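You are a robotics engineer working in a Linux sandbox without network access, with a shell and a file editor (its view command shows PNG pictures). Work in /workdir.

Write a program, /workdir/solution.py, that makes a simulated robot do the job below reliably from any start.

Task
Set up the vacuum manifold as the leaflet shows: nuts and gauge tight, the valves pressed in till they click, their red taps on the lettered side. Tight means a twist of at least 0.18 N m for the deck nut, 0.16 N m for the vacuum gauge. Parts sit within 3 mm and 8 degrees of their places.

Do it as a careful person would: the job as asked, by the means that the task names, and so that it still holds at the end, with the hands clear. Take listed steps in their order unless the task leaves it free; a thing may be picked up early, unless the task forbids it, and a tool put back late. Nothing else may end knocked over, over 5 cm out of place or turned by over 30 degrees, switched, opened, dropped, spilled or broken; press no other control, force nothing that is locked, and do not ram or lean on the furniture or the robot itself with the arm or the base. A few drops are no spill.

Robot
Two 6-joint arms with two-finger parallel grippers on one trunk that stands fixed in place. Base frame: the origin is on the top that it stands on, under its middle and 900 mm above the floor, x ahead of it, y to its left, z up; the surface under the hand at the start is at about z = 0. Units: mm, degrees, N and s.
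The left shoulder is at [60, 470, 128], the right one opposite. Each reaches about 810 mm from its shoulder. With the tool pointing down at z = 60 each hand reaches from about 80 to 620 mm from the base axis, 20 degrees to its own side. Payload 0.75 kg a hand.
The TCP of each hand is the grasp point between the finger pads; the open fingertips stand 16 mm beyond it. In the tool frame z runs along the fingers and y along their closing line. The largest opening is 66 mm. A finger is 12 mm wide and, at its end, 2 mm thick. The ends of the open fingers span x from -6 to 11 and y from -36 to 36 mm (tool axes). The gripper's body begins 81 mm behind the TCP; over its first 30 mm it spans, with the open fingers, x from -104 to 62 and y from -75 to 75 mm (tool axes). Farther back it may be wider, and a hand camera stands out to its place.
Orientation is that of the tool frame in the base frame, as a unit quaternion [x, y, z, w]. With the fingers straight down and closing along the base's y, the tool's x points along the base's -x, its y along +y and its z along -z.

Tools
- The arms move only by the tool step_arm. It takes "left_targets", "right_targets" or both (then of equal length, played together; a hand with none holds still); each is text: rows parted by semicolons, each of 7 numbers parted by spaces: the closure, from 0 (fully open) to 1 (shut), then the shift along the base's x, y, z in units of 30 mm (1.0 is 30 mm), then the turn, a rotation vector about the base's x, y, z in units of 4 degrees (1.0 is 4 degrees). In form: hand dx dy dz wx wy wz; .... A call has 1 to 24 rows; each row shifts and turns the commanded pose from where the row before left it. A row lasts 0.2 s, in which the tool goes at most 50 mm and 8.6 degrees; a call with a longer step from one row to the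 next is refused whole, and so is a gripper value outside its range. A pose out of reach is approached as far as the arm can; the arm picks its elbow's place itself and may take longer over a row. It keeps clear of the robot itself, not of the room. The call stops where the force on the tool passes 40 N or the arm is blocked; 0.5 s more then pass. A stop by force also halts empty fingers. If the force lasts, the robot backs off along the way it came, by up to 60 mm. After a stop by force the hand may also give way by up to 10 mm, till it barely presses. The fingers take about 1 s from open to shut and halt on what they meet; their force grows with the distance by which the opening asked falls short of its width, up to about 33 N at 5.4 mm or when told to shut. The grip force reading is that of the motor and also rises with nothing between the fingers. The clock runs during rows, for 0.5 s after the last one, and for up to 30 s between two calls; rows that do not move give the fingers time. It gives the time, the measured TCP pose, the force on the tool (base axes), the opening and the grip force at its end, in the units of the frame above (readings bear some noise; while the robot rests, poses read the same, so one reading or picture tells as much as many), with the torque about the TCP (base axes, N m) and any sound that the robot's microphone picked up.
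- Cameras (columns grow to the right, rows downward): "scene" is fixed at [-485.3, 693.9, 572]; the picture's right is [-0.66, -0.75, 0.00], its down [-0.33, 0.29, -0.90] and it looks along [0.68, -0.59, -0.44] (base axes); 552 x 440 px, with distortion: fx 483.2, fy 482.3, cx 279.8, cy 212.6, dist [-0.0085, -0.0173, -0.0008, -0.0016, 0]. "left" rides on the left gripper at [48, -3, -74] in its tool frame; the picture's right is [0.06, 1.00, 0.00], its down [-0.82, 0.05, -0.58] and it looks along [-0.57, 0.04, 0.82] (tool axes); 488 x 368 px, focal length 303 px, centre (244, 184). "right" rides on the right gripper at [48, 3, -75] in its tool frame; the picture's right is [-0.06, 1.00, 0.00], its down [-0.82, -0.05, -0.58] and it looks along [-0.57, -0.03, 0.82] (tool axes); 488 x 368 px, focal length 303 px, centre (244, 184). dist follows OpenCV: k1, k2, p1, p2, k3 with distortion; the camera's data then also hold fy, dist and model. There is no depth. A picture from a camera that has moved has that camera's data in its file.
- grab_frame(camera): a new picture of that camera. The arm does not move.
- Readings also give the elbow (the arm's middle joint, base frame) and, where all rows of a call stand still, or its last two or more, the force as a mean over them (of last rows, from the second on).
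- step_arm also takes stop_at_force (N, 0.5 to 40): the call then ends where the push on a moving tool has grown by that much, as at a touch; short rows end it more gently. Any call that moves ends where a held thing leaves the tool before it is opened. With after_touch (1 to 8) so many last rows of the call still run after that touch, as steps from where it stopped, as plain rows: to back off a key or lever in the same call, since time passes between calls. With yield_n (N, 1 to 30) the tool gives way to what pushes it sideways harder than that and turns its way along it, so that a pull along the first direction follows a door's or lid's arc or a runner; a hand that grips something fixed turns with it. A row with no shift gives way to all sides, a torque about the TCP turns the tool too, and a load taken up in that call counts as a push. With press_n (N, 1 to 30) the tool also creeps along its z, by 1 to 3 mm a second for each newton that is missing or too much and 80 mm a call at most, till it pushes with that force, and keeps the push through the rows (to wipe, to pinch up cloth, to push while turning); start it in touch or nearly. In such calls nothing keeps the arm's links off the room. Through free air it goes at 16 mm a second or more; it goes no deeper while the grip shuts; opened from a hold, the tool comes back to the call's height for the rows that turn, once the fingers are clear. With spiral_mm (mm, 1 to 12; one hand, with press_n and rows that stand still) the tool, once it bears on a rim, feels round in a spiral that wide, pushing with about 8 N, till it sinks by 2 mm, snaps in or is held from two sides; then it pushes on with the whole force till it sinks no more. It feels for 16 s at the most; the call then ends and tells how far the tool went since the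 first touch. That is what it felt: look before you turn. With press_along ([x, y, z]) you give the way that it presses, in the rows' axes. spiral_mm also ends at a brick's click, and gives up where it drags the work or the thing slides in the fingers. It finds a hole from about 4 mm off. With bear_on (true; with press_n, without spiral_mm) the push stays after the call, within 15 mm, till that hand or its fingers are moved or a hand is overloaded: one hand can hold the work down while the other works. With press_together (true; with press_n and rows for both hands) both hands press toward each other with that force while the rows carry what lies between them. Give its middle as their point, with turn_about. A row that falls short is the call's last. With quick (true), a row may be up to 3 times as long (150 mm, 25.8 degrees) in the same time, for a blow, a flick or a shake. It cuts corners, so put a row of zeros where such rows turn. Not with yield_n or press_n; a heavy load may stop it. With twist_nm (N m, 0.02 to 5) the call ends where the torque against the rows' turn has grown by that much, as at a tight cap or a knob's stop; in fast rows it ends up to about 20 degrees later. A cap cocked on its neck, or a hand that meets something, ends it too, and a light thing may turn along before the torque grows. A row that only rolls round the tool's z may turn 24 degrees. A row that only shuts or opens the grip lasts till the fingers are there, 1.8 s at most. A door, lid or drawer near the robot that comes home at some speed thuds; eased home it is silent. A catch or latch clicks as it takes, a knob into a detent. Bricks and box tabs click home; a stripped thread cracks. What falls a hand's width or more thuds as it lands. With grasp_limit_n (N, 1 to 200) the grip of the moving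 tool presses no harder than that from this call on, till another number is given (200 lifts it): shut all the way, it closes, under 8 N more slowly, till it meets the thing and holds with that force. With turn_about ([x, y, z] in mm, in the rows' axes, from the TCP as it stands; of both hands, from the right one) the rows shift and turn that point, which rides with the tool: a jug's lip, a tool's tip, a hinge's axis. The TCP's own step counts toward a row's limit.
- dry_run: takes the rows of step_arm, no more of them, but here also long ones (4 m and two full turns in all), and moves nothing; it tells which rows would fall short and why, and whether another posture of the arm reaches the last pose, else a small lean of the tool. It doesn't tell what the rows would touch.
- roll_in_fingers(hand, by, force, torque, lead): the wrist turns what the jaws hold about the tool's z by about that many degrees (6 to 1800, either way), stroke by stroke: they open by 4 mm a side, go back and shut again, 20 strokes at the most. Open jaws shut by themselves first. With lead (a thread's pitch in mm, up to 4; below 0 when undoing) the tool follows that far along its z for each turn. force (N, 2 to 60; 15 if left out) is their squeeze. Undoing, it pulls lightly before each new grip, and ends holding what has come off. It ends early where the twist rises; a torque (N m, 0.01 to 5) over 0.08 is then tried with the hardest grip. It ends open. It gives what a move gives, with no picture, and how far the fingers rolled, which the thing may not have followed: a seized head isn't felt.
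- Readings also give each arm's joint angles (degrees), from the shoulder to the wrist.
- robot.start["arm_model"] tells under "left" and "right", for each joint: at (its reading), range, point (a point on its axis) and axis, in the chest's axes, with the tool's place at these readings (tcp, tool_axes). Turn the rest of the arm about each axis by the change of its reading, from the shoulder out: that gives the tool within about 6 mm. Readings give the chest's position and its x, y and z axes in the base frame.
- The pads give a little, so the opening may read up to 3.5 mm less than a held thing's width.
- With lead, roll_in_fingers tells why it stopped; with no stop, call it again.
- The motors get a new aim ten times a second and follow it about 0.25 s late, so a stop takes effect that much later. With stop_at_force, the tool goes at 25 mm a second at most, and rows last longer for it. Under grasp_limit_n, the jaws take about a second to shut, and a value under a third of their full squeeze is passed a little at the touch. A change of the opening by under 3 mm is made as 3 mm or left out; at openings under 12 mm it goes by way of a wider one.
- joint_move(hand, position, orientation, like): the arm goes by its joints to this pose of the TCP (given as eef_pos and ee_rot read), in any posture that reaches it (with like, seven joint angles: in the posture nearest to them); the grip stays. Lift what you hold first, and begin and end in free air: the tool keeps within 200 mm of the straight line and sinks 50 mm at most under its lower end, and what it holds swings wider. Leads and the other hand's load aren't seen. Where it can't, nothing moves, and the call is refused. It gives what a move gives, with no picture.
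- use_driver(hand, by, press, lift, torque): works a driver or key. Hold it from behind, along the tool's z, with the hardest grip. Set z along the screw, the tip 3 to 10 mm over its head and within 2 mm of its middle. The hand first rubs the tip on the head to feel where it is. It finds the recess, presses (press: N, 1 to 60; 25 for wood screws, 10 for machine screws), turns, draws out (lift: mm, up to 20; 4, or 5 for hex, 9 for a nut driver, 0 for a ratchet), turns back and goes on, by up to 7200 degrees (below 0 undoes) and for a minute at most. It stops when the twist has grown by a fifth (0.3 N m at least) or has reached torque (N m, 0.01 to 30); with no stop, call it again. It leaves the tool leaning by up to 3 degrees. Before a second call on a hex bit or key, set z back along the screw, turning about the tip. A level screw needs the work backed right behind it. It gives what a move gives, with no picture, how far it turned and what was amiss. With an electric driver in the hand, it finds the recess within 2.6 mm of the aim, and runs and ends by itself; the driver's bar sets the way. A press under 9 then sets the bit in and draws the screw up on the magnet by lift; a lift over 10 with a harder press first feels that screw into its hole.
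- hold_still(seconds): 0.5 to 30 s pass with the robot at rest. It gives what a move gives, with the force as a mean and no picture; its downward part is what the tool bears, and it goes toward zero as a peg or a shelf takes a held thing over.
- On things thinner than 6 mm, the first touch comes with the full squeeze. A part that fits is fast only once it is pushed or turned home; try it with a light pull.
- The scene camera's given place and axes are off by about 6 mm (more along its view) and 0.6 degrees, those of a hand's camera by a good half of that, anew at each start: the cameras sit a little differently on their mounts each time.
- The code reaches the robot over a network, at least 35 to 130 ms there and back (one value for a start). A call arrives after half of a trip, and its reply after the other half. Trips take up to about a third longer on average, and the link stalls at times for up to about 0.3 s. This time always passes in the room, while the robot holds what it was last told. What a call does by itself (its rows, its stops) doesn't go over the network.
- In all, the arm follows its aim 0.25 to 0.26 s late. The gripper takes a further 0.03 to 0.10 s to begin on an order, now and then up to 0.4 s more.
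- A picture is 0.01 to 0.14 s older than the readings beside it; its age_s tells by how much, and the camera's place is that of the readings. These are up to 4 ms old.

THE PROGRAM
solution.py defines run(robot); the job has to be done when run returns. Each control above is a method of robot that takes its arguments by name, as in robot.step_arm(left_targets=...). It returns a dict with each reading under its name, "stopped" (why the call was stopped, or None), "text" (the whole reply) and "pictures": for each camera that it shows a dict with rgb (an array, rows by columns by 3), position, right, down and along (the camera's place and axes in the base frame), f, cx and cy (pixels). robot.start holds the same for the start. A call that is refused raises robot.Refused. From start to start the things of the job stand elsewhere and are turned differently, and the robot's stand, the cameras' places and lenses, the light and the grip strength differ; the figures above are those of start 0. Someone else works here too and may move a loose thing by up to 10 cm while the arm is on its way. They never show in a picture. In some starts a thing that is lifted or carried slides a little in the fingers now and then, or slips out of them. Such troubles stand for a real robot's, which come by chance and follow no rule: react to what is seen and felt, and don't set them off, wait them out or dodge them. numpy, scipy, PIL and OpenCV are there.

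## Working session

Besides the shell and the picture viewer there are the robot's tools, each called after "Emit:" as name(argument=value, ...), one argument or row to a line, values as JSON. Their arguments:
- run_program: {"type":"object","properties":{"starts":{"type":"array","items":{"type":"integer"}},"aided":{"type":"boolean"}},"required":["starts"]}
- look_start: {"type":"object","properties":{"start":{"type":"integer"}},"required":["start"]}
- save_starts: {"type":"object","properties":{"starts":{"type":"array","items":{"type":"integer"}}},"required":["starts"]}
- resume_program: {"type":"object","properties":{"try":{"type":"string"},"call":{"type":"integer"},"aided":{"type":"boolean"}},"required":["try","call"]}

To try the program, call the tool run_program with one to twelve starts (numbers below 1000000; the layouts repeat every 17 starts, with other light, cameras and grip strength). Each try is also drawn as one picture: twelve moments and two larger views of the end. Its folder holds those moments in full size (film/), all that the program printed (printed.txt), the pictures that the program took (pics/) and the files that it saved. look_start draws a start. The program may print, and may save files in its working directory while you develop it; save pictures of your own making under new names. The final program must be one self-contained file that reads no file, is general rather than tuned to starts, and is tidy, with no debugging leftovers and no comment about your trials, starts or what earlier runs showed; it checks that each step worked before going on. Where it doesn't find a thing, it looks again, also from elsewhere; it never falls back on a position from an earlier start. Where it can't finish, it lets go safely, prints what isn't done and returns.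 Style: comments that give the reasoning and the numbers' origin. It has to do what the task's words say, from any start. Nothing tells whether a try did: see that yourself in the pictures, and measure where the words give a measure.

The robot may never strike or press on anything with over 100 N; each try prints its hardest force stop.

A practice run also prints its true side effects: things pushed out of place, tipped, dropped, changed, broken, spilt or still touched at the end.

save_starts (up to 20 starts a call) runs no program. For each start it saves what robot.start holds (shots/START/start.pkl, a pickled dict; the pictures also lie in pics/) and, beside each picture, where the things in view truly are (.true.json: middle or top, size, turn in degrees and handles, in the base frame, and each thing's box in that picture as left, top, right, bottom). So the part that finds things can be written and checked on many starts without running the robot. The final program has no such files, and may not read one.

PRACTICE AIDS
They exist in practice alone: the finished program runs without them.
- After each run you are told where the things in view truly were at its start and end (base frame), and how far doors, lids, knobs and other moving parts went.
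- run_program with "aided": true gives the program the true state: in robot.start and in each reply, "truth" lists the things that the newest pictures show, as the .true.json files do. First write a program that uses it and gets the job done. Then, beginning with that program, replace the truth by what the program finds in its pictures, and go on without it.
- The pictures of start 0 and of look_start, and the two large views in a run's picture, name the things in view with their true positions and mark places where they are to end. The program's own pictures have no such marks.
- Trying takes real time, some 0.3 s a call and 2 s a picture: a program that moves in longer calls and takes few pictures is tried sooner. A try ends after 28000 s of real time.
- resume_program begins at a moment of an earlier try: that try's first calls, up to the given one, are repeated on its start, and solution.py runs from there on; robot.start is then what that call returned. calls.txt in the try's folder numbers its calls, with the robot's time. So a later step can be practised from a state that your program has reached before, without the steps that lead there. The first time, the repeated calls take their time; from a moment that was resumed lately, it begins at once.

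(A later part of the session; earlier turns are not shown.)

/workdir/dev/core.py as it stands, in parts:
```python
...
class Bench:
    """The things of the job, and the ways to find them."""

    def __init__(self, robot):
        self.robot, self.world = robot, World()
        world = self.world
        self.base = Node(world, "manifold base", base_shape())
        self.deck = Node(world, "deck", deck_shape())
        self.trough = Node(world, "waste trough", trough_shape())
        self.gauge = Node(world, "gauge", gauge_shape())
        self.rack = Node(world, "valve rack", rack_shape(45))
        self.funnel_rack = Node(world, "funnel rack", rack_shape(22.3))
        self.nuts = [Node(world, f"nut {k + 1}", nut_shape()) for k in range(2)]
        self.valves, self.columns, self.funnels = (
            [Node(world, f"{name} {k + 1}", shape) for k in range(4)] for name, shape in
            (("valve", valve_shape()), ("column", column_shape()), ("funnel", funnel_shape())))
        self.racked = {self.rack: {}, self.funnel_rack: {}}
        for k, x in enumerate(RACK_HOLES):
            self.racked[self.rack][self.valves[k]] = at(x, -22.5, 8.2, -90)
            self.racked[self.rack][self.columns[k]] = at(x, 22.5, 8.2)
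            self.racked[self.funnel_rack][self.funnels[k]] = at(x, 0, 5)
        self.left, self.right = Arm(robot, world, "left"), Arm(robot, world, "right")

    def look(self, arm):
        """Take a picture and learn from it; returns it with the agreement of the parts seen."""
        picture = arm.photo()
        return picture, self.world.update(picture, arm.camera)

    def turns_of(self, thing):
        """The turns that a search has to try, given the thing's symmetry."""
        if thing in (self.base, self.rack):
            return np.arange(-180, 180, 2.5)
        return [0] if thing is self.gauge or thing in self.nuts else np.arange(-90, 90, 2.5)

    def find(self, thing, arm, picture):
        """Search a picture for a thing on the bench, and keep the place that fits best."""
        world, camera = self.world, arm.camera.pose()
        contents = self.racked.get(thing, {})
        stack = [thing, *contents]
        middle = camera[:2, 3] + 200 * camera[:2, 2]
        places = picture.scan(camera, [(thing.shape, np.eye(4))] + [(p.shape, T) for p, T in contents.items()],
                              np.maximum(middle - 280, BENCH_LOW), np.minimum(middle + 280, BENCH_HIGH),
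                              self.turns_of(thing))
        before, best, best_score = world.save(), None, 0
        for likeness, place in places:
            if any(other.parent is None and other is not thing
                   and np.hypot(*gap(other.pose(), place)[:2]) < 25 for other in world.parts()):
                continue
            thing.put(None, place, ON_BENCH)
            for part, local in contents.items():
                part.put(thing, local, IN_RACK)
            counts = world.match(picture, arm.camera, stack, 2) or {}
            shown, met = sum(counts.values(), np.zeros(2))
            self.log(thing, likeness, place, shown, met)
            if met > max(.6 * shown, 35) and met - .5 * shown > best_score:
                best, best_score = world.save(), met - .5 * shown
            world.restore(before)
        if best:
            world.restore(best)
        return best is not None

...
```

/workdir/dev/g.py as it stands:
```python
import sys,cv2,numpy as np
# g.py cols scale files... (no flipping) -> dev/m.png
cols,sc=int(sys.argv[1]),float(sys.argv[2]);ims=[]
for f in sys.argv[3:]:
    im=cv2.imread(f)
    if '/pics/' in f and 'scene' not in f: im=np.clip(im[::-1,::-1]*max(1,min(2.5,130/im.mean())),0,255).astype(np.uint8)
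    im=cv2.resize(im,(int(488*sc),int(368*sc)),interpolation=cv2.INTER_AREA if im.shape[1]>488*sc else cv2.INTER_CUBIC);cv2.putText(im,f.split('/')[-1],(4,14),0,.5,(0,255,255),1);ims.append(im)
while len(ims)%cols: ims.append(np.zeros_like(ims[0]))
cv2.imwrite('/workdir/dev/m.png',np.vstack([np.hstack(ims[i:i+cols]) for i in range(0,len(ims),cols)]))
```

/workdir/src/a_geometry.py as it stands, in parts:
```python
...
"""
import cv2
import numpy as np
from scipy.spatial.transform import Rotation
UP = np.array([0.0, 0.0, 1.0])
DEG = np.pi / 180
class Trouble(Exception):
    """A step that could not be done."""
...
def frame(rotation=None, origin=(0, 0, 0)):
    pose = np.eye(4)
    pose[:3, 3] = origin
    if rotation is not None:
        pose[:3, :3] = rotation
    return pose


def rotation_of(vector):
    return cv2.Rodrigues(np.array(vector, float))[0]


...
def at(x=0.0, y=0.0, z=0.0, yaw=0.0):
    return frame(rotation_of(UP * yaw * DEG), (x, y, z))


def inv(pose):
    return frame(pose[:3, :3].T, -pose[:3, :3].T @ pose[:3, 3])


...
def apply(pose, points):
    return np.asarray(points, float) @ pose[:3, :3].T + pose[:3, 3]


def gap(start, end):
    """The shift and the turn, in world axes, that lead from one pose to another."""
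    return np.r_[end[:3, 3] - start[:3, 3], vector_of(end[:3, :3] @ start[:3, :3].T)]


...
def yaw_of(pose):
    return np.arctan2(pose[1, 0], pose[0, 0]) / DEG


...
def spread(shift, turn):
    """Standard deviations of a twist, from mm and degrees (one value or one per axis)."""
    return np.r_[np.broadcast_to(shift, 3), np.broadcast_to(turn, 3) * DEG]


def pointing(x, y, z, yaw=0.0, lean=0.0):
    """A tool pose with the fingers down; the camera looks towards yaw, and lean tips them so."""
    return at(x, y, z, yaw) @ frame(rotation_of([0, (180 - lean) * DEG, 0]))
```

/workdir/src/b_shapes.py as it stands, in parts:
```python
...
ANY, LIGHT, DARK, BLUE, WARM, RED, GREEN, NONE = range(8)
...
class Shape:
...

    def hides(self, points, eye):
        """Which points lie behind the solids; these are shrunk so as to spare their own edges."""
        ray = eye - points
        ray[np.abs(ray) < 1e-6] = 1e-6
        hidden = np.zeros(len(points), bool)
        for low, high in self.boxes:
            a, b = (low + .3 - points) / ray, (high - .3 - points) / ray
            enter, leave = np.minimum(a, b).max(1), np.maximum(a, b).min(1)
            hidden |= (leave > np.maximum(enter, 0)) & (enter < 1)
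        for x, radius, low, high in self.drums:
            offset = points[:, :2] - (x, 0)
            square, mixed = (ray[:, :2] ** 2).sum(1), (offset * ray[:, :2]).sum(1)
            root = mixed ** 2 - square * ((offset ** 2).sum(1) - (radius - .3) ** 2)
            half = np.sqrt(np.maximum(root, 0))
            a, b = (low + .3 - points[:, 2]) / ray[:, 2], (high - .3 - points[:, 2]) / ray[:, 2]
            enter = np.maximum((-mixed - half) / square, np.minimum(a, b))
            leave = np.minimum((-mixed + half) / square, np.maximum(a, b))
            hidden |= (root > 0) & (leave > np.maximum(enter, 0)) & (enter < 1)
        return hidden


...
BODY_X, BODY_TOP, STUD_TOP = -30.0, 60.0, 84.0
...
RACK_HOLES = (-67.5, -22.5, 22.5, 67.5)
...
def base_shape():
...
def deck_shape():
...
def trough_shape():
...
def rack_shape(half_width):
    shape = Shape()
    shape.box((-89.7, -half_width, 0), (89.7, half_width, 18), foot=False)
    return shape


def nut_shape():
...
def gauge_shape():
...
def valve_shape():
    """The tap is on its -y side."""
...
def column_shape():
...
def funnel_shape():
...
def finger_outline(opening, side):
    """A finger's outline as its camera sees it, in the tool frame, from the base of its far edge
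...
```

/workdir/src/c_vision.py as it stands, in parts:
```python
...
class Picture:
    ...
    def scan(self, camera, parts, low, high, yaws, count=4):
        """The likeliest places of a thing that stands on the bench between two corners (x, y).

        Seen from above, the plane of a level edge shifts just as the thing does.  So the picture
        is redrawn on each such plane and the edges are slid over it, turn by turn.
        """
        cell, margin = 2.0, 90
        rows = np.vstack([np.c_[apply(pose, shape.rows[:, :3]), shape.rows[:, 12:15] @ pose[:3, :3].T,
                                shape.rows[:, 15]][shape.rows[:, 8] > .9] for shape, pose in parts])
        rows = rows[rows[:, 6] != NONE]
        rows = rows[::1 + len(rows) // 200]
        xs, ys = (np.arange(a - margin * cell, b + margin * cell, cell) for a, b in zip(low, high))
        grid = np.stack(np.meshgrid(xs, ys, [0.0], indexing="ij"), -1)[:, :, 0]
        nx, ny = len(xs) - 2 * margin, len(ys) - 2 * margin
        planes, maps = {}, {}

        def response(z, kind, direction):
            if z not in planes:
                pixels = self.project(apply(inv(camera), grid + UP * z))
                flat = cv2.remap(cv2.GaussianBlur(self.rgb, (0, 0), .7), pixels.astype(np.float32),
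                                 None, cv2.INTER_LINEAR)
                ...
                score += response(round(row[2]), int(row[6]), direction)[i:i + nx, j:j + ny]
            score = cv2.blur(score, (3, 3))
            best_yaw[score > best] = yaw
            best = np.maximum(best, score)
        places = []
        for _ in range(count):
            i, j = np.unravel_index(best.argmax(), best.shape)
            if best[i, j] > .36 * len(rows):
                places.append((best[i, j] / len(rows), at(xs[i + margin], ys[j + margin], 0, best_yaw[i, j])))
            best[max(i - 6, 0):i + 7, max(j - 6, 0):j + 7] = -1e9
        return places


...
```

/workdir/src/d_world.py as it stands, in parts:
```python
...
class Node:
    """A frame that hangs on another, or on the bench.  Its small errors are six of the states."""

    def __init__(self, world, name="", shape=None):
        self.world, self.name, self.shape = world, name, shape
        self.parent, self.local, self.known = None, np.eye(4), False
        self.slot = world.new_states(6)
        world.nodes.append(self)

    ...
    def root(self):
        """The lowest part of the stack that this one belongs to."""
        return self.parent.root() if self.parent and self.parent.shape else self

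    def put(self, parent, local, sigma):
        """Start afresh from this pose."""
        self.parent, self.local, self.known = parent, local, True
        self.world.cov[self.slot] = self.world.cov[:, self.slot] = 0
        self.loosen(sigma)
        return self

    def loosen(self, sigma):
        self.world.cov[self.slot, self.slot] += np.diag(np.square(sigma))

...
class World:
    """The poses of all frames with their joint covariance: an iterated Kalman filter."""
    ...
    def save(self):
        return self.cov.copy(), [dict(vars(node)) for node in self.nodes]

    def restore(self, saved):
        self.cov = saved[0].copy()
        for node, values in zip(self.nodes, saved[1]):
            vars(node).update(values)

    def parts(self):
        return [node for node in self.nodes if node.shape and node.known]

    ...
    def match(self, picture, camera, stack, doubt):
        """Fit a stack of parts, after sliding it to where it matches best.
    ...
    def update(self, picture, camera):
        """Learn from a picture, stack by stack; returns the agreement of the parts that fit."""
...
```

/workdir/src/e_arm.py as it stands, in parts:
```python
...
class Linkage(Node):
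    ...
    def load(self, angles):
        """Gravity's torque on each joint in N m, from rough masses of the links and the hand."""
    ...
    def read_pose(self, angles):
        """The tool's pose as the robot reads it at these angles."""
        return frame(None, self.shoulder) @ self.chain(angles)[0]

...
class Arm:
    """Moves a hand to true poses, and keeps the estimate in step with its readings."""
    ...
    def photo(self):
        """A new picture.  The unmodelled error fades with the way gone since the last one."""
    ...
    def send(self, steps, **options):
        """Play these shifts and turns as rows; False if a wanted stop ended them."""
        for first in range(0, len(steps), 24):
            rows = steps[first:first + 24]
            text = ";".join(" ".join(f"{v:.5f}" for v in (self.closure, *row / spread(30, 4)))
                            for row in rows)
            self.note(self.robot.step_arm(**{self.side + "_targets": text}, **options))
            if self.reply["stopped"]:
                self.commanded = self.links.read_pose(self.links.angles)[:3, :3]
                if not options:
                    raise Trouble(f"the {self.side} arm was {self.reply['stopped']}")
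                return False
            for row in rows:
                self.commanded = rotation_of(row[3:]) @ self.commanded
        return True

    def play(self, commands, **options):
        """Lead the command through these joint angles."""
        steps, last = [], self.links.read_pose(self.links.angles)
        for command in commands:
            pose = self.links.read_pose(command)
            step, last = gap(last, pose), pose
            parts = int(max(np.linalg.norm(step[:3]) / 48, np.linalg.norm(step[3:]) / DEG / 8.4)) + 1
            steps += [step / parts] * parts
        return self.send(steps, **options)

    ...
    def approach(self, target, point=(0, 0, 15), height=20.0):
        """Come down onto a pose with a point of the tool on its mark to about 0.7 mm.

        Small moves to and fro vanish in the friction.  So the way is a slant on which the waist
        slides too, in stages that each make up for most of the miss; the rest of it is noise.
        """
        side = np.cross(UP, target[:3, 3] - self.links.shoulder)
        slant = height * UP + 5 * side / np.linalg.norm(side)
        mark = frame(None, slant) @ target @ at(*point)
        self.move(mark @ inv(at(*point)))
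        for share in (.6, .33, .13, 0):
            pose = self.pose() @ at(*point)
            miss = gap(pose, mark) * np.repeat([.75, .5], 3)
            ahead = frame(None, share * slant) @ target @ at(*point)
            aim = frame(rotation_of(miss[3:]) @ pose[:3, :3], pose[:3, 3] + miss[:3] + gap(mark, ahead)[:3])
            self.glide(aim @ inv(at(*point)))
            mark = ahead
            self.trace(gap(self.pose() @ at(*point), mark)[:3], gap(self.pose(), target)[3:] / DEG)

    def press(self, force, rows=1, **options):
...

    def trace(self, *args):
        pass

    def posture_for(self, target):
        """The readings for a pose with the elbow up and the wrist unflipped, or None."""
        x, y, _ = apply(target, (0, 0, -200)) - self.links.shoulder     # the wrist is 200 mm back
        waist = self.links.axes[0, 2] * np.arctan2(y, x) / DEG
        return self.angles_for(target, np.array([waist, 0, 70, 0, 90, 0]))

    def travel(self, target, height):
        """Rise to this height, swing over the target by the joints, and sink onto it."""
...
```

```bash
cd /workdir; python - <<'E'
import json,glob
for s in range(17):
    tr=json.load(open(glob.glob(f'shots/{s}/pics/*scene*.true.json')[0]))['things']
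    g=lambda n:[ (tuple(int(v) for v in x['centre'][:2]),int(x['yaw'])) for x in tr if x['name']==n]
    print(s,'base',g('manifold base'),'tr',g('waste trough'),'deck',g('manifold deck'),'nuts',[p for p,_ in g('deck nut')],'gauge',g('vacuum gauge'))
    print('     fun',[p for p,_ in g('column funnel')],'valves',g('luer valve'),'cols',[p for p,_ in g('spin column')], set(x['name'] for x in tr)-{'manifold base','waste trough','manifold deck','deck nut','vacuum gauge','column funnel','luer valve','spin column'})
E
```

```text
0 base [((272, 159), -104)] tr [((259, -90), 28)] deck [((290, 379), -1)] nuts [(96, -242), (226, -322)] gauge [((342, -308), -58)]
     fun [(152, -205), (197, -206), (242, -207), (287, -209)] valves [((202, 483), -97), ((247, 478), -97)] cols [(211, 528), (255, 522), (300, 517), (345, 512)] set()
1 base [((246, 137), -79)] tr [((284, -114), 8)] deck [((326, 357), 0)] nuts [(109, -212), (133, -273)] gauge [((427, -253), -123)]
     fun [(207, -199), (252, -198), (297, -196), (342, -194)] valves [((265, 468), -89), ((310, 469), -89)] cols [(267, 513), (312, 514), (357, 515), (402, 516)] set()
2 base [((253, 141), -97)] tr [((230, -104), -12)] deck [((299, 365), 0)] nuts [(167, -303), (261, -320)] gauge [((381, -330), -80)]
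     fun [(123, -218), (168, -222), (212, -225), (257, -228)] valves [((223, 490), -102), ((267, 481), -102)] cols [(235, 533), (279, 524), (323, 515), (367, 506)] set()
3 base [((230, 111), -107)] tr [((315, -147), -3)] deck [((256, 380), 11)] nuts [(301, -336), (177, -299)] gauge [((446, -177), -101)]
     fun [(241, -220), (286, -223), (331, -225), (375, -227)] valves [((223, 477), -87), ((268, 479), -87)] cols [(224, 522), (269, 524), (314, 527), (358, 529)] set()
4 base [((228, 164), -80)] tr [((173, -115), 12)] deck [((297, 392), 0)] nuts [(122, -223), (152, -322)] gauge [((218, -213), -54)]
     fun [(323, -210), (368, -210), (413, -209), (458, -209)] valves [((238, 483), -95), ((282, 479), -95)] cols [(245, 527), (289, 523), (334, 519), (379, 515)] set()
5 base [((195, 142), -73)] tr [((283, -97), 20)] deck [((298, 389), -1)] nuts [(317, -311)] gauge [((447, -263), -121)]
     fun [(203, -223), (248, -223), (293, -224), (338, -224)] valves [((208, 477), -97), ((253, 472), -97), ((297, 466), -97)] cols [(216, 521), (261, 516), (306, 511), (350, 506)] set()
6 base [((190, 148), -70)] tr [((210, -85), -4)] deck [((323, 382), 3)] nuts [(99, -221), (360, -215)] gauge [((348, -334), -81)]
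     fun [(174, -218), (218, -221), (263, -223), (308, -226)] valves [((281, 478), -84), ((326, 482), -84)] cols [(190, 514), (235, 518), (280, 523), (324, 528)] set()
7 base [((233, 101), -91)] tr [((275, -135), 2)] deck [((246, 345), 0)] nuts [(69, -249), (144, -230)] gauge [((434, -240), -112)]
     fun [(205, -202), (250, -207), (295, -211), (340, -215)] valves [((217, 462), -89), ((262, 463), -89)] cols [(219, 507), (264, 508), (309, 509), (354, 510)] set()
8 base [((250, 118), -106)] tr [((237, -113), -3)] deck [((339, 386), 3)] nuts [(129, -304), (219, -295)] gauge [((383, -262), -69)]
     fun [(205, -196), (250, -195), (295, -195), (340, -194)] valves [((257, 485), -91), ((302, 484), -91)] cols [(261, 530), (306, 529), (351, 528), (396, 528)] set()
9 base [((209, 132), -65)] tr [((271, -112), -21)] deck [((288, 385), 2)] nuts [(133, -284), (147, -205)] gauge [((332, -294), -103)]
     fun [(214, -220), (259, -220), (304, -219), (349, -218)] valves [((196, 479), -97), ((240, 473), -97)] cols [(204, 523), (249, 518), (293, 512), (338, 507)] set()
10 base [((239, 86), -84)] tr [((205, -139), 3)] deck [((166, 341), 11)] nuts [(92, -292), (384, -296)] gauge [((433, -204), -89)]
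     fun [(204, -225), (248, -220), (293, -215), (338, -211)] valves [((242, 482), -98), ((287, 476), -98)] cols [(251, 526), (296, 520), (341, 514), (385, 508)] set()
11 base [((271, 78), -86)] tr [((247, -141), 5)] deck [((339, 370), 8)] nuts [(125, -200), (381, -267)] gauge [((449, -201), -82)]
     fun [(190, -223), (235, -219), (279, -215), (324, -212)] valves [((270, 486), -98), ((315, 480), -98)] cols [(280, 530), (324, 524), (369, 518), (413, 511)] set()
12 base [((210, 95), -69)] tr [((234, -147), -1)] deck [((275, 365), 6)] nuts [(107, -228), (122, -301)] gauge [((334, -291), -62)]
     fun [(237, -219), (282, -218), (327, -216), (372, -215)] valves [((224, 460), -86), ((269, 463), -86)] cols [(225, 505), (269, 508), (314, 511), (359, 514)] set()
13 base [((217, 135), -80)] tr [((272, -118), -9)] deck [((311, 407), 1)] nuts [(134, -327), (276, -292)] gauge [((423, -244), -95)]
     fun [(112, -225), (157, -223), (202, -220), (247, -218)] valves [((212, 487), -93), ((257, 485), -93)] cols [(218, 532), (263, 529), (308, 527), (353, 525)] set()
14 base [((258, 91), -94)] tr [((279, -130), 1)] deck [((250, 330), -7)] nuts [(183, -307), (326, -324)] gauge [((390, -312), -95)]
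     fun [(265, -205), (310, -203), (355, -201), (400, -199)] valves [((279, 469), -85), ((324, 473), -85)] cols [(278, 514), (323, 518), (368, 522), (413, 527)] set()
15 base [((195, 123), -72)] tr [((196, -127), -2)] deck [((356, 372), 3)] nuts [(125, -186)] gauge [((318, -309), -104)]
     fun [(212, -196), (256, -206), (300, -215), (344, -224)] valves [((232, 469), -94), ((277, 466), -94), ((322, 463), -94)] cols [(238, 513), (283, 511), (328, 508), (373, 505)] set()
16 base [((219, 127), -97)] tr [((212, -111), -9)] deck [((308, 375), -9)] nuts [(87, -162), (136, -255)] gauge [((343, -339), -110)]
     fun [(309, -226), (353, -218), (398, -211), (442, -204)] valves [((305, 480), -93), ((350, 477), -93)] cols [(310, 525), (355, 522), (400, 519), (445, 517)] set()
```

```bash
cd /workdir; for r in 020 022; do sed -n 5,60p runs/${r}_start0/solution.py; done; head -50 runs/022_start0/printed.txt | cut -c1-170
```

```text
    t,b=thaw(robot,'017_start0/s7');L=b.left;R=b.right;n=b.nuts[0]
    def s(tag):
        r=L.reply;p=inv(b.base.pose())@L.pose()@n.local
        print(t.n,tag,'t%.0f'%r['time'],'j6 %.0f'%L.links.angles[5],p[:3,3],'tilt %.1f'%tilt_of(p),np.array(r['left_wrist_force']),np.array(r['left_wrist_torque']),r['left_gripper_width'],r['left_gripper_force'],(r['stopped'] or '')[:70],r.get('sound') or '')
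    try:
        s('start')
        for k in range(9):
            ok=L.roll(L.links.angles[5]+160,twist_nm=.15);s('turn')
            if not ok: break
            L.set_opening(36);L.roll(L.links.angles[5]-160);s('back');L.set_opening(0,grasp_limit_n=15);s('shut')
        freeze(b,'s8')
        L.note(t.hold_still(seconds=1));s('hold')
        L.set_opening(36);L.roll(L.links.angles[5]-100);L.set_opening(0,grasp_limit_n=200);s('shut')
        for k in range(12):
            L.roll(3,1.6);s('slow')
            if abs(L.reply['left_wrist_torque'][2])>.45: break
    finally: t.dump()
    t,b=thaw(robot,'015_start0/s6');L=b.left;R=b.right;n=b.nuts[0]
    def s(tag):
        r=L.reply;p=inv(b.base.pose())@L.pose()@at(0,0,17)
        print(t.n,tag,'t%.0f'%r['time'],'j6 %.0f'%L.links.angles[5],p[:3,3],'tilt %.1f'%tilt_of(p),np.array(r['left_wrist_force']),r['left_wrist_torque'][2],r['left_gripper_width'],r['left_gripper_force'],(r['stopped'] or '')[:50],r.get('sound') or '')
    try:
        def P(z):
            T=b.base.pose()@at(BODY_X+105,0,z)@inv(n.local);p=apply(b.base.pose(),(BODY_X+105,0,0))
            return at(*p)@at(yaw=wrap(-14-yaw_of(T)+180))@at(*-p)@T
        L.approach(P(85.5),n.local[:3,3]);s('appr');L.glide(P(66),stop_at_force=5);s('touch')
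        for k in range(8):
            ok=L.roll(L.links.angles[5]+160,twist_nm=.12);s('turn')
            if not ok: break
            L.set_opening(38);L.roll(L.links.angles[5]-160);s('back')
            T=pointing(*apply(b.base.pose(),(75,0,78)),yaw_of(L.pose())+180)@at(0,0,-17)
            if np.abs(gap(L.pose(),T)/spread((1.2,1.2,2),1.2)).max()>1: L.move(T);s('fix')
            n.put(b.base,at(75,0,76-k*.8),spread((.2,.2,1.5),.1));b.base.loosen(spread((1,1,.1),(.05,.05,.5)));see(b,L);print('   nut',n.local[:3,3])
            L.set_opening(0,grasp_limit_n=18);s('shut')
        freeze(b,'s8')
        r=t.roll_in_fingers(hand='left',by=360,force=15,lead=1.0,torque=.26);L.note(r);s('roll');extra(r)
    finally: t.dump()
157 appr t238 j6 48 [76.78  2.03 91.14] tilt 0.2 [ 3.5 -5.3  1.5] -0.02 24.4 33.0  
158 touch t240 j6 48 [76.16  0.56 84.75] tilt 0.4 [-1.2  4.8 -0.9] -0.01 24.4 33.6 stopped in row 7 (left hand): the force on the too 
159 turn t243 j6 -159 [73.84 -0.24 88.28] tilt 1.7 [-1.8  4.7 -0.2] 0.05 24.4 33.2  
161 back t247 j6 159 [74.07 -0.57 83.37] tilt 1.5 [-1.4  4.5 -2.1] -0.01 38.4 0.1  
162 fix t248 j6 160 [76.47  0.22 77.31] tilt 0.2 [ 0.6 -3.3 -0.3] 0.01 38.4 0.0  
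163  manifold base:152/184 deck:301/304 nut 1:70/141
   nut [75.1   0.02 77.73]
164 shut t250 j6 160 [76.95  0.79 77.23] tilt 0.2 [ 3.5 -6.6  0.8] 0.01 24.8 15.6  
165 turn t254 j6 -159 [76.01  1.09 76.78] tilt 0.8 [ 0.1  0.3 -1.1] 0.03 24.4 16.2  
167 back t258 j6 159 [74.75 -0.63 72.52] tilt 0.8 [-1.   2.4 -3.4] 0.02 37.6 0.1  
168 fix t259 j6 159 [75.39  0.44 78.84] tilt 0.3 [-0.9 -0.1 -3.3] 0.01 37.6 0.2  
169  manifold base:152/184 deck:309/311 nut 1:77/141
   nut [75.11  0.02 76.97]
170 shut t261 j6 159 [75.96  0.3  78.9 ] tilt 0.3 [-0.4  1.5 -0.5] 0.03 25.2 15.9  
171 turn t264 j6 -160 [76.25  0.75 81.65] tilt 0.7 [-1.9  3.6 -7.8] 0.05 24.4 15.3  
173 back t269 j6 159 [74.74  0.4  78.16] tilt 0.4 [-1.4  2.8 -3.7] 0.01 38.4 0.1  
174  manifold base:152/184 deck:316/318 nut 1:77/140
   nut [75.12  0.01 76.15]
175 shut t271 j6 160 [75.6  -0.02 78.72] tilt 0.4 [-1.8  2.4 -3.2] -0.02 25.2 15.6  
176 turn t274 j6 -159 [75.37 -1.44 79.17] tilt 1.1 [-2.7  3.4 -0.9] 0.02 25.2 15.8  
178 back t279 j6 159 [75.75  2.28 79.94] tilt 0.1 [-1.5  4.2 -3.3] 0.02 38.0 0.0  
179 fix t280 j6 160 [76.44  0.   80.  ] tilt 0.2 [-0.1  1.3 -2. ] -0.03 38.0 0.0  
180  manifold base:148/186 deck:292/294 nut 1:72/141
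   nut [75.06  0.01 75.26]
181 shut t282 j6 160 [76.93  0.73 80.04] tilt 0.2 [-0.6  2.3  0.2] 0.03 25.0 15.4  
182 turn t285 j6 -159 [76.4  -0.74 80.28] tilt 0.6 [-1.9 -0.2 -3. ] 0.09 24.4 15.5  
184 back t290 j6 159 [75.06  0.52 78.15] tilt 0.3 [-3.   4.  -3.7] -0.01 38.4 0.1  
185  manifold base:155/185 deck:295/302 nut 1:75/140
   nut [75.11  0.03 74.51]
186 shut t292 j6 160 [76.85  0.3  79.98] tilt 0.4 [-4.3  5.7 -0.3] 0.02 25.0 15.9  
187 turn t296 j6 -160 [75.99  0.56 79.77] tilt 0.8 [-6.3  8.8 -2.5] 0.03 24.6 16.0  
189 back t300 j6 159 [75.15  3.51 77.78] tilt 0.2 [ 0.9 -0.4 -2.6] 0.02 37.6 0.0  
190 fix t301 j6 160 [76.4   1.02 79.23] tilt 0.1 [ 2.7 -5.  -0.3] 0.01 37.6 0.1  
191  manifold base:150/186 deck:278/281 nut 1:75/139
   nut [75.09  0.02 73.63]
192 shut t303 j6 160 [75.94  0.42 79.15] tilt 0.2 [-0.8  2.5 -2. ] 0.0 25.2 16.0  
193 turn t307 j6 -159 [75.7  -1.07 79.97] tilt 0.6 [ 0.2 -2.3 -0.7] 0.08 25.2 15.8  
195 back t311 j6 160 [74.67 -0.34 77.42] tilt 0.4 [-1.5  4.1 -3.5] 0.03 38.0 0.0  
196  manifold base:147/181 deck:302/303 nut 1:74/140
   nut [75.06  0.01 72.62]
197 shut t313 j6 160 [76.45  0.38 77.81] tilt 0.4 [-2.3  4.2 -0.9] -0.02 24.4 16.1  
198 turn t316 j6 -118 [72.92  5.12 78.93] tilt 0.5 [ 6.4 -2.8  2.5] -0.24 22.6 10.6 stopped in row 14 (left hand): the torque grew by  
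== state s8 call 198
199 roll t345 j6 -124 [75.25 10.44 80.66] tilt 1.2 [-0.6  1.3 -0.4] -0.01 0.0 18.3 the grip shut on nothing 
   > fingers rolled: 7.0 | strokes: 1 | stopped: the grip shut on nothing
```

```bash
cd /workdir; ls shots/3/pics; python dev/g.py 2 1.1 runs/008_start3/pics/*right*.png 2>&1 | head; ls runs/008_start3/pics | head -30
```

```text
000_left.json
000_left.png
000_left.true.json
000_right.json
000_right.png
000_right.true.json
000_scene.json
000_scene.png
000_scene.true.json
000_left.json
000_left.png
000_right.json
000_right.png
000_scene.json
000_scene.png
002_right.json
002_right.png
004_right.json
004_right.png
007_right.json
007_right.png
009_right.json
009_right.png
011_left.json
011_left.png
014_left.json
014_left.png
018_left.json
018_left.png
020_left.json
020_left.png
```

```bash
cd /workdir; python - <<'E'
import re
p='src/e_arm.py';s=open(p).read()
s=s.replace('''            mark = ahead
            self.trace(gap(self.pose() @ at(*point), mark)[:3], gap(self.pose(), target)[3:] / DEG)
''','''            mark = ahead
''').replace('''    def trace(self, *args):
        pass

''','''    def rolled(self):
        """How far the last joint stands clockwise from the middle of its range."""
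        return self.links.angles[5] * np.sign(self.links.axes[5] @ self.links.tool[:3, 2])

''')
s=s.replace('''            if self.reply["stopped"]:
                self.commanded = self.links.read_pose(self.links.angles)[:3, :3]
                if not options:
                    raise Trouble(f"the {self.side} arm was {self.reply['stopped']}")
                return False
            for row in rows:
                self.commanded = rotation_of(row[3:]) @ self.commanded
        return True
''','''            for row in rows:
                self.commanded = rotation_of(row[3:]) @ self.commanded
            stopped = self.reply["stopped"]
            if stopped:
                self.commanded = self.links.read_pose(self.links.angles)[:3, :3]
            if self.held and self.opening < .6 * self.held.hold.width:
                raise Trouble(f"the {self.held.name} slipped out of the fingers")
            if stopped and not options:
                raise Trouble(f"the {self.side} arm: {stopped}")
            if stopped:
                return False
        return True
''')
open(p,'w').write(s)
p='src/b_shapes.py';s=open(p).read()
s=s.replace('''    def hides(self, points, eye):''','''    def corners(self):
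        """The corners of a box round it."""
        low, high = self.rows[:, :3].min(0) * (1, 1, 0), self.rows[:, :3].max(0)
        return np.array([low, high])

    def hides(self, points, eye):''')
open(p,'w').write(s)
p='src/d_world.py';s=open(p).read()
s=s.replace('''    def __init__(self, world, name="", shape=None):
        self.world, self.name, self.shape = world, name, shape
''','''    def __init__(self, world, name="", shape=None, hold=None):
        self.world, self.name, self.shape, self.hold = world, name, shape, hold
''')
s=s.replace('''    def put(self, parent''','''    def stack(self):
        return [part for part in self.world.parts() if part.root() is self]

    def put(self, parent''')
open(p,'w').write(s)
p='src/a_geometry.py';s=open(p).read()
s=s.replace('import cv2\n','from collections import namedtuple\n\nimport cv2\n')
open(p,'w').write(s)
E
cat > src/f_bench.py <<'E'
# ---------------------------------------------------------------------------- finding things

BENCH_LOW, BENCH_HIGH = np.array([10, -440]), np.array([540, 610])     # where the hands can work
ON_BENCH = spread((25, 25, .2), (.1, .1, 8))       # just found: only the bench's plane is certain
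NUDGED = spread((2, 2, .1), (.03, .03, .7))        # what a touch does to a loose thing
IN_RACK = spread(.4, (1.5, 1.5, 3))
# Each arm's views (x, y, z, yaw) of its half of the bench; they overlap and differ in direction.
VIEWS = {"left": ((190, 130, 260, 0), (250, 330, 230, -90), (260, 380, 220, 0), (320, 440, 220, 90),
                  (260, 120, 240, -90), (330, 300, 240, 90), (330, 200, 240, -140)),
         "right": ((250, -160, 260, 90), (250, -260, 260, 90), (250, -350, 260, 90),
                   (330, -240, 200, 0), (260, -260, 200, 170), (330, -230, 200, -70),
                   (200, -120, 200, 20))}
PARKED = {"left": (300, 380, 220, 0), "right": (300, -380, 220, 30)}
# The trunk, the arms' feet, and the back of the bench, where the leaflet and other things stand.
KEEP_OFF = np.array([[(-45, -45, 0), (45, 45, 600)], [(-50, 360, 0), (170, 580, 200)],
                     [(-50, -580, 0), (170, -360, 200)], [(480, -900, 0), (900, 900, 600)]], float)

# How a part is gripped: the height of the finger tips on it, the opening beforehand, what the
# opening then reads, where the camera may look (in the part's axes) and how the tool may lean.
Hold = namedtuple("Hold", "z opening width yaws leans", defaults=[(0,)])
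ROUND = tuple(range(-180, 180, 15))


def grip_pose(hold, yaw, lean):
    """The tool in the part's frame.  The tips end 17 mm beyond the TCP, 2.4 mm off its axis."""
    return pointing(0, 0, hold.z, yaw, lean) @ at(-2.4, 0, -17)


def hand_points(opening):
    """Points on the fingers and under the gripper's body and camera, in the tool frame."""
    fingers = np.vstack([finger_outline(opening, side)[:6] for side in (-1, 1)])
    body = [(x, y, -81) for x in (-104, -50, 0, 62) for y in (-75, 0, 75)]
    return np.vstack([fingers, (fingers[:-1] + fingers[1:]) / 2, body, (62, 0, -65)])


def box_distance(points, corners):
    """How far the nearest point is from a box; below zero inside it."""
    out = np.maximum(corners[0] - points, points - corners[1])
    return (np.linalg.norm(np.maximum(out, 0), axis=1) + np.minimum(out[:, :2].max(1), 0)
            * (out[:, 2] < 0)).min()


class Bench:
    """The things of the job, and the ways to find them."""

    def __init__(self, robot):
        self.robot, self.world = robot, World()
        world = self.world
        self.base = Node(world, "manifold base", base_shape())
        self.deck = Node(world, "deck", deck_shape(), Hold(2.5, 66, 57.6, (0, 180)))
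        # The trough is held by its middle wall; leaning, the camera sees past the fingers.
        self.trough = Node(world, "waste trough", trough_shape(), Hold(32, 36, 11, (-90, 90), (20,)))
        self.gauge = Node(world, "gauge", gauge_shape(), Hold(14, 62, 42, ROUND))
        self.rack = Node(world, "valve rack", rack_shape(45))
        self.funnel_rack = Node(world, "funnel rack", rack_shape(22.3), Hold(4, 62, 44, (0, 180)))
        self.nuts = [Node(world, f"nut {k + 1}", nut_shape(), Hold(3, 44, 24.8, ROUND)) for k in range(2)]
        self.valves, self.columns, self.funnels = (
            [Node(world, f"{name} {k + 1}", shape, hold) for k in range(4)] for name, shape, hold in (
                ("valve", valve_shape(), Hold(24, 32, 13, (90,))),
                ("column", column_shape(), Hold(19, 32, 13, ROUND)),
                ("funnel", funnel_shape(), Hold(33, 40, 21.2, ROUND, (15, 25)))))
        self.racked = {self.rack: {}, self.funnel_rack: {}}
        for k, x in enumerate(RACK_HOLES):
            self.racked[self.rack][self.valves[k]] = at(x, -22.5, 8.2, -90)
            self.racked[self.rack][self.columns[k]] = at(x, 22.5, 8.2)
            self.racked[self.funnel_rack][self.funnels[k]] = at(x, 0, 5)
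        self.left, self.right = Arm(robot, world, "left"), Arm(robot, world, "right")

    def look(self, arm):
        """Take a picture and learn from it; returns it with the agreement of the parts seen."""
        picture = arm.photo()
        return picture, self.world.update(picture, arm.camera)

    def turns_of(self, thing):
        """The turns that a search has to try, given the thing's symmetry."""
        if thing.hold and thing.hold.yaws is ROUND:
            return [0]
        if thing in (self.base, self.rack) and not thing.known:
            return np.arange(-180, 180, 2.5)
        return yaw_of(thing.pose()) * thing.known + np.arange(-90, 90, 2.5)

    def find(self, thing, arm, picture):
        """Search a picture for a thing on the bench, and keep the place that fits best."""
        world, camera = self.world, arm.camera.pose()
        before, turns = world.save(), self.turns_of(thing)
        if not thing.known:
            for part, local in self.racked.get(thing, {}).items():
                part.put(thing, local, IN_RACK)
        stack = thing.put(None, np.eye(4), ON_BENCH).stack()
        middle = camera[:2, 3] + 200 * camera[:2, 2]
        places = picture.scan(camera, [(part.shape, part.pose()) for part in stack],
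                              np.maximum(middle - 280, BENCH_LOW), np.minimum(middle + 280, BENCH_HIGH), turns)
        unplaced, best, best_score = world.save(), None, 0
        for place in places:
            if any(other.parent is None and other is not thing
                   and np.hypot(*gap(other.pose(), place)[:2]) < 25 for other in world.parts()):
                continue
            thing.put(None, place, ON_BENCH)
            shown, met = sum((world.match(picture, arm.camera, stack, 2) or {}).values(), np.zeros(2))
            if met > max(.6 * shown, 35) and met - .5 * shown > best_score:
                best, best_score = world.save(), met - .5 * shown
            world.restore(unplaced)
        world.restore(best or before)
        return best is not None

    def search(self, arm, things, views):
        """Look from view to view until these things are found."""
        for view in views:
            arm.travel(pointing(*view), max(view[2], self.safe_height(arm)))
            picture, _ = self.look(arm)
            things = [thing for thing in things if not self.find(thing, arm, picture)]
            if not things:
                return
        raise Trouble("cannot find the " + " and the ".join(thing.name for thing in things))

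    def in_place(self, arm, thing):
        """Whether a loose thing still stands where it was; if not, it is found again."""
        thing.loosen(NUDGED)
        was = thing.pose()
        picture, counts = self.look(arm)
        if thing not in counts and not self.find(thing, arm, picture):
            x, y = was[:2, 3]
            near = [(x, y, 200, yaw) for yaw in (0, 90, -90, 180)]
            self.search(arm, [thing], [view for view in near + list(VIEWS[arm.side])
                                       if arm.posture_for(pointing(*view)) is not None])
        return thing in counts and np.linalg.norm(gap(was, thing.pose())[:3]) < 15

    def safe_height(self, arm):
        """A height of the TCP at which the fingers and their load pass 30 mm over all parts."""
        load = arm.held.stack() if arm.held else []
        tops = [part.pose()[2, 3] + part.shape.corners()[1, 2] for part in self.world.parts()
                if not part.root().parent]
        hang = [arm.pose()[2, 3] - part.pose()[2, 3] for part in load]
        return max(tops + [STUD_TOP]) + max(hang + [20]) + 30

    def clearance(self, points, ignored):
        """How far these points stay from all that stands on the bench."""
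        return min([box_distance(points, corners) for corners in KEEP_OFF]
                   + [box_distance(apply(inv(part.pose()), points), part.shape.corners())
                      for part in self.world.parts() if part not in ignored and not part.root().parent])

    def best_grip(self, arm, part, pose, ignored):
        """The grip on a part at this pose that is in reach and leaves most room: merit, grip."""
        best = (-np.inf, None)
        for lean in part.hold.leans:
            for yaw in part.hold.yaws:
                grip = grip_pose(part.hold, yaw, lean)
                tool = pose @ grip
                # Beyond 20 mm more room is of no use; then an upright, unwound wrist is better.
                room = min(self.clearance(apply(tool, hand_points(part.hold.opening)), ignored), 20)
                if room - lean / 10 > best[0]:
                    angles = arm.posture_for(at(z=80) @ tool)
                    if angles is not None and arm.posture_for(tool) is not None:
                        best = max(best, (room - lean / 10 - abs(angles[5]) / 50, grip), key=lambda b: b[0])
        return best


E
python - <<'E'
p='/workdir/src/c_vision.py';s=open(p).read()
old=s[s.index("        rows = np.vstack([np.c_[apply(pose, shape.rows[:, :3])"):s.index("        rows = rows[::1 + len(rows) // 200]")]
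new='''        rows = np.vstack([np.c_[apply(pose, shape.rows[:, :3]), shape.rows[:, 12:15] @ pose[:3, :3].T,
                                shape.rows[:, 15]][shape.rows[:, 8] > .9] for shape, pose in parts])
        rows = rows[rows[:, 6] != NONE]
        for shape, pose in parts:
            rows = rows[~shape.hides(apply(inv(pose), rows[:, :3]), 1e5 * UP)]
'''
s=s.replace(old,new).replace("places.append((best[i, j] / len(rows), at(xs[i + margin], ys[j + margin], 0, best_yaw[i, j])))","places.append(at(xs[i + margin], ys[j + margin], 0, best_yaw[i, j]))")
open(p,'w').write(s)
E
python dev/build.py; sed -i 's/    if V: b.log=.*//' dev/t_find.py; (python dev/t_find.py 0 1 2 3 4 5 & python dev/t_find.py 6 7 8 9 10 11; wait) 2>&1
```

```text
6 waste trough@0 funnel rack@0 nut 1@0 nut 2@0 gauge@1 manifold base@4 | 1,-1 deck:- 0,1 1,-1 0,1 1,0 1,-0 column 1:- 14s
7 waste trough@0 funnel rack@0 gauge@0 nut 1@0 nut 2@0 manifold base@4 deck@4 valve rack@6 | -1,0 2,-0 -4,-1 -4,-3 -6,1 -5,1 -5,-0 3,-1 30s
8 waste trough@0 funnel rack@0 gauge@0 nut 1@1 nut 2@1 manifold base@4 | -2,0 deck:- -2,1 -1,-0 -3,-0 -3,-0 -2,0 column 1:- 26s
9 waste trough@0 nut 1@0 funnel rack@1 gauge@1 nut 2@1 manifold base@4 valve rack@6 deck@7 | -6,1 -11,-1 -4,3 -1,2 -3,1 -3,0 -3,2 -12,-3 25s
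10 waste trough@0 funnel rack@0 gauge@0 nut 1@1 nut 2@1 manifold base@4 deck@5 | 0,-0 1,-0 -1,1 -1,-2 -3,-3 -3,2 -1,-0 column 1:- 20s
11 waste trough@0 gauge@0 nut 1@0 nut 2@0 funnel rack@1 manifold base@4 deck@4 valve rack@6 | 0,-1 -3,-1 2,-1 4,-2 3,-2 3,-2 3,-2 -4,-2 42s
0 waste trough@0 funnel rack@0 nut 1@0 gauge@1 nut 2@1 manifold base@4 valve rack@6 deck@7 | -8,1 -8,1 -8,1 -7,1 -7,-0 -7,0 -8,-0 -8,1 25s
1 waste trough@0 funnel rack@0 gauge@0 nut 1@0 nut 2@0 manifold base@4 deck@5 valve rack@6 | 3,-3 3,-3 3,-2 5,-3 4,-3 4,-4 3,-2 3,-4 39s
2 waste trough@0 funnel rack@0 gauge@1 nut 1@1 nut 2@1 manifold base@5 valve rack@6 deck@7 | 6,0 4,0 3,-2 2,-4 1,-3 1,-3 2,-1 4,0 29s
3 waste trough@0 funnel rack@0 gauge@0 nut 1@1 nut 2@1 manifold base@4 deck@4 valve rack@6 | -2,1 -1,1 -2,1 -2,1 -4,1 -3,2 -3,2 0,0 23s
4 waste trough@0 funnel rack@0 gauge@0 nut 1@0 nut 2@1 manifold base@4 valve rack@6 deck@7 | 11,-59 1,-2 1,2 1,3 1,2 1,1 2,2 1,-2 36s
5 waste trough@0 funnel rack@0 gauge@0 nut 1@0 nut 2@1 manifold base@4 valve rack@6 deck@7 | 4,-1 6,-3 1,0 2,-1 177,-107 1,-1 1,-0 6,-3 17s
```

```bash
cd /workdir; python dev/t_find.py -v 6 4 8 2>&1 | cut -c1-220; python - <<'E'
import cv2,numpy as np
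ims=[cv2.imread(f'/workdir/dev/m{k}.png')[368:] for k in (0,1,2)]
cv2.imwrite('/workdir/dev/m.png',cv2.resize(np.vstack(ims),None,fx=.85,fy=.85,interpolation=cv2.INTER_AREA))
E
```

```text
0 right 
1 right funnel rack:125/125 funnel 1:57/80 funnel 2:50/79 funnel 3:58/84 funnel 4:56/81 waste trough:297/315 nut 2:41/49
2 right waste trough:382/398
3 right funnel rack:87/90 funnel 3:69/115 funnel 4:65/102 gauge:93/135 waste trough:99/105 nut 2:62/66
4 left 
5 left manifold base:548/742 waste trough:250/263 funnel rack:83/83 funnel 1:8/8 funnel 2:6/6 funnel 3:6/6 funnel 4:6/6 nut 1:21/33 nut 2:29/36
6 waste trough@0 funnel rack@0 nut 1@0 nut 2@0 gauge@1 manifold base@4 | 1,-1 deck:- 0,1 1,-1 0,1 1,0 1,-0 column 1:- 8s
0 right 
1 right waste trough:332/339 funnel rack:70/76 funnel 1:52/80 gauge:82/103 nut 1:34/38
2 right waste trough:457/474 funnel rack:77/79 funnel 1:22/30 funnel 2:28/41 funnel 3:29/43 gauge:23/30
3 right funnel rack:135/143 funnel 1:53/93 funnel 2:57/88 funnel 3:59/81 funnel 4:61/79 waste trough:135/135 gauge:40/69
4 left 
5 left manifold base:697/775 waste trough:219/255 funnel rack:65/89 funnel 1:11/11 funnel 2:10/10 funnel 3:8/8 funnel 4:5/7 gauge:54/70 nut 2:16/27
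6 left 
7 left valve rack:185/186 valve 1:83/96 valve 2:76/89 valve 3:70/84 valve 4:57/72 column 1:72/77 column 2:62/71 column 4:18/22 manifold base:161/196
4 waste trough@0 funnel rack@0 gauge@0 nut 1@0 nut 2@1 manifold base@4 valve rack@6 deck@7 | 11,-59 1,-2 1,2 1,3 1,2 1,1 2,2 1,-2 11s
0 right 
1 right funnel rack:117/120 funnel 1:58/81 funnel 2:57/78 funnel 3:59/80 funnel 4:38/76 waste trough:307/331 gauge:56/65
2 right waste trough:445/475 funnel rack:79/90 funnel 2:30/30 funnel 3:32/55 funnel 4:48/84
3 right funnel rack:96/98 funnel 2:92/121 funnel 3:70/103 funnel 4:65/100 waste trough:222/237 gauge:102/116
4 left 
5 left manifold base:710/758 funnel rack:44/44 funnel 1:46/50 funnel 2:44/48 funnel 3:46/49 funnel 4:44/48 waste trough:232/246 gauge:51/59 nut 1:27/32
8 waste trough@0 funnel rack@0 gauge@0 nut 1@1 nut 2@1 manifold base@4 | -2,0 deck:- -2,1 -1,-0 -3,-0 -3,-0 -2,0 column 1:- 8s
```

View /workdir/dev/m.png

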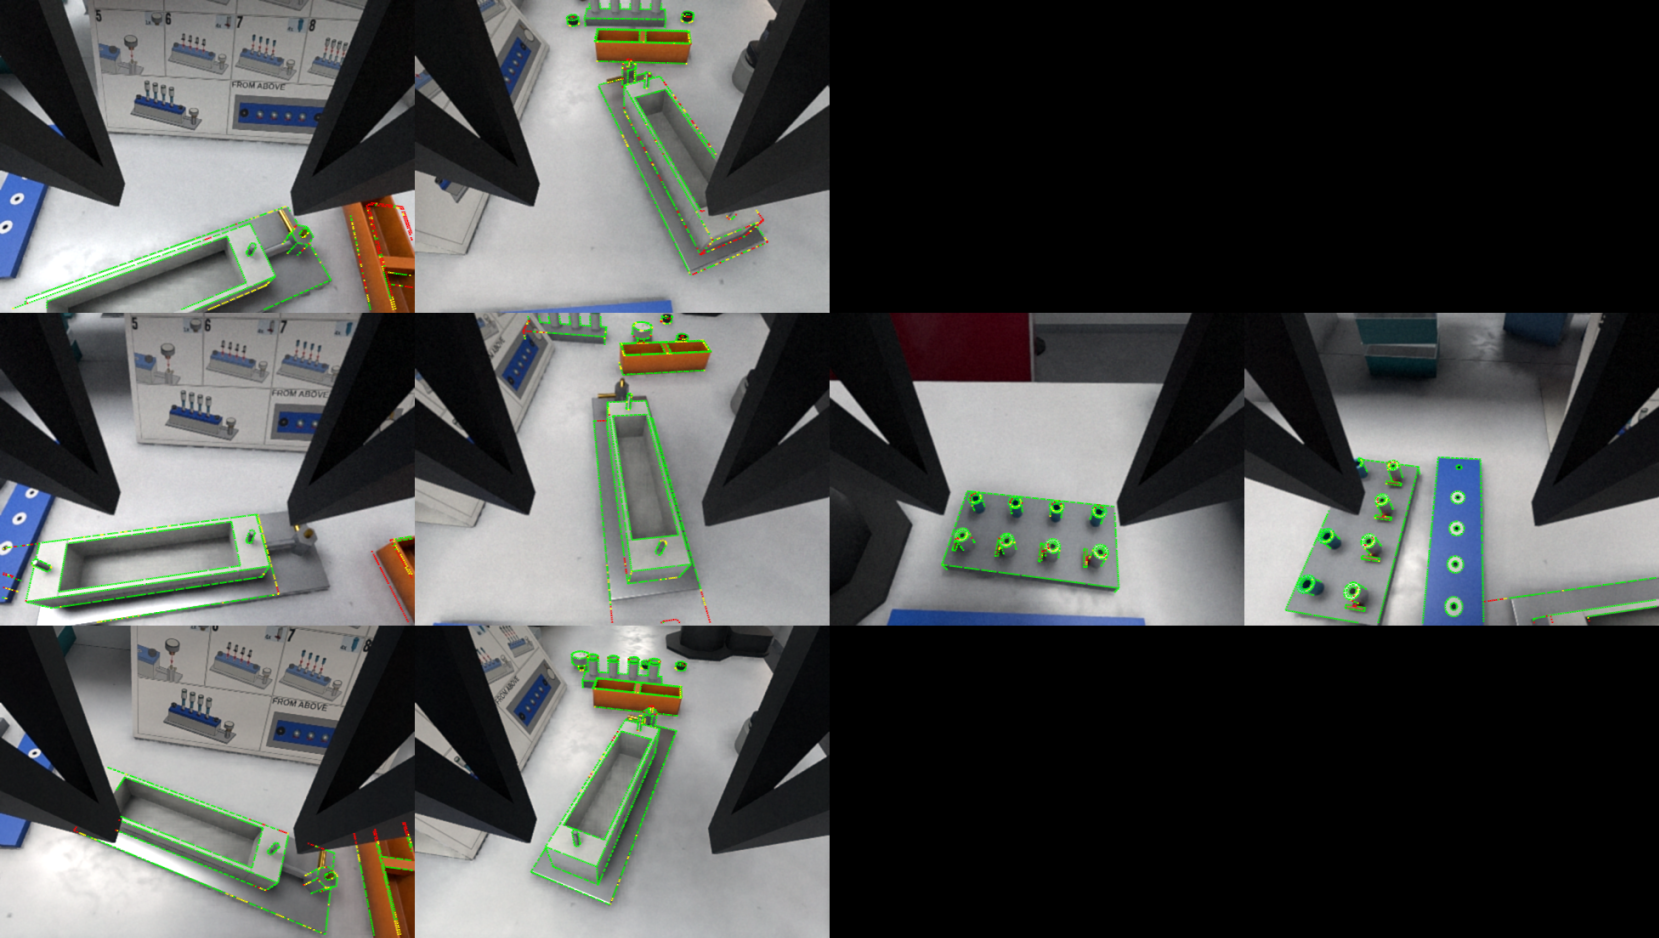

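```bash
cd /workdir; tail -5 runs/008_start6/printed.txt | cut -c1-400; tail -3 runs/008_start8/printed.txt | cut -c1-400; tail -3 runs/008_start10/printed.txt | cut -c1-400; tail -4 runs/008_start6/calls.txt | cut -c1-300; cat runs/008_start6/solution.py | tail -25
```

```text
    T=pointing(*v);b.left.move(T);print(gap(b.left.pose(),T)/spread(1,1),b.left.reply['time']);b.left.photo()
                   ~~~~~~~~~~~^^^
  File "/workdir/dev/core.py", line 845, in move
    raise Trouble(f"the {self.side} arm cannot reach {between[:3, 3].round()}")
core.Trouble: the left arm cannot reach [291. 394. 226.]
  File "/workdir/dev/core.py", line 845, in move
    raise Trouble(f"the {self.side} arm cannot reach {between[:3, 3].round()}")
core.Trouble: the left arm cannot reach [290. 393. 227.]
  File "/workdir/dev/core.py", line 845, in move
    raise Trouble(f"the {self.side} arm cannot reach {between[:3, 3].round()}")
core.Trouble: the left arm cannot reach [291. 393. 227.]
9 10.4 s step_arm
10 10.5 s grab_frame
11 13.7 s step_arm
12 13.7 s grab_frame
import sys; sys.path.insert(0,'/workdir/dev')
from dbg import *
def run(robot):
    t=Tap(robot);b=Bench(t)
    try:
        b.right.move(pointing(250,-260,260,90));b.right.photo()
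        b.right.move(pointing(250,-350,260,90));b.right.photo()
        b.right.move(pointing(250,-160,260,90));b.right.photo()
        b.right.move(pointing(300,-300,240,30));b.right.photo()
        for v in((190,130,260,0),(250,330,230,-90),(320,440,220,90),(260,400,220,0)):
            T=pointing(*v);b.left.move(T);print(gap(b.left.pose(),T)/spread(1,1),b.left.reply['time']);b.left.photo()
    finally: t.dump()
```

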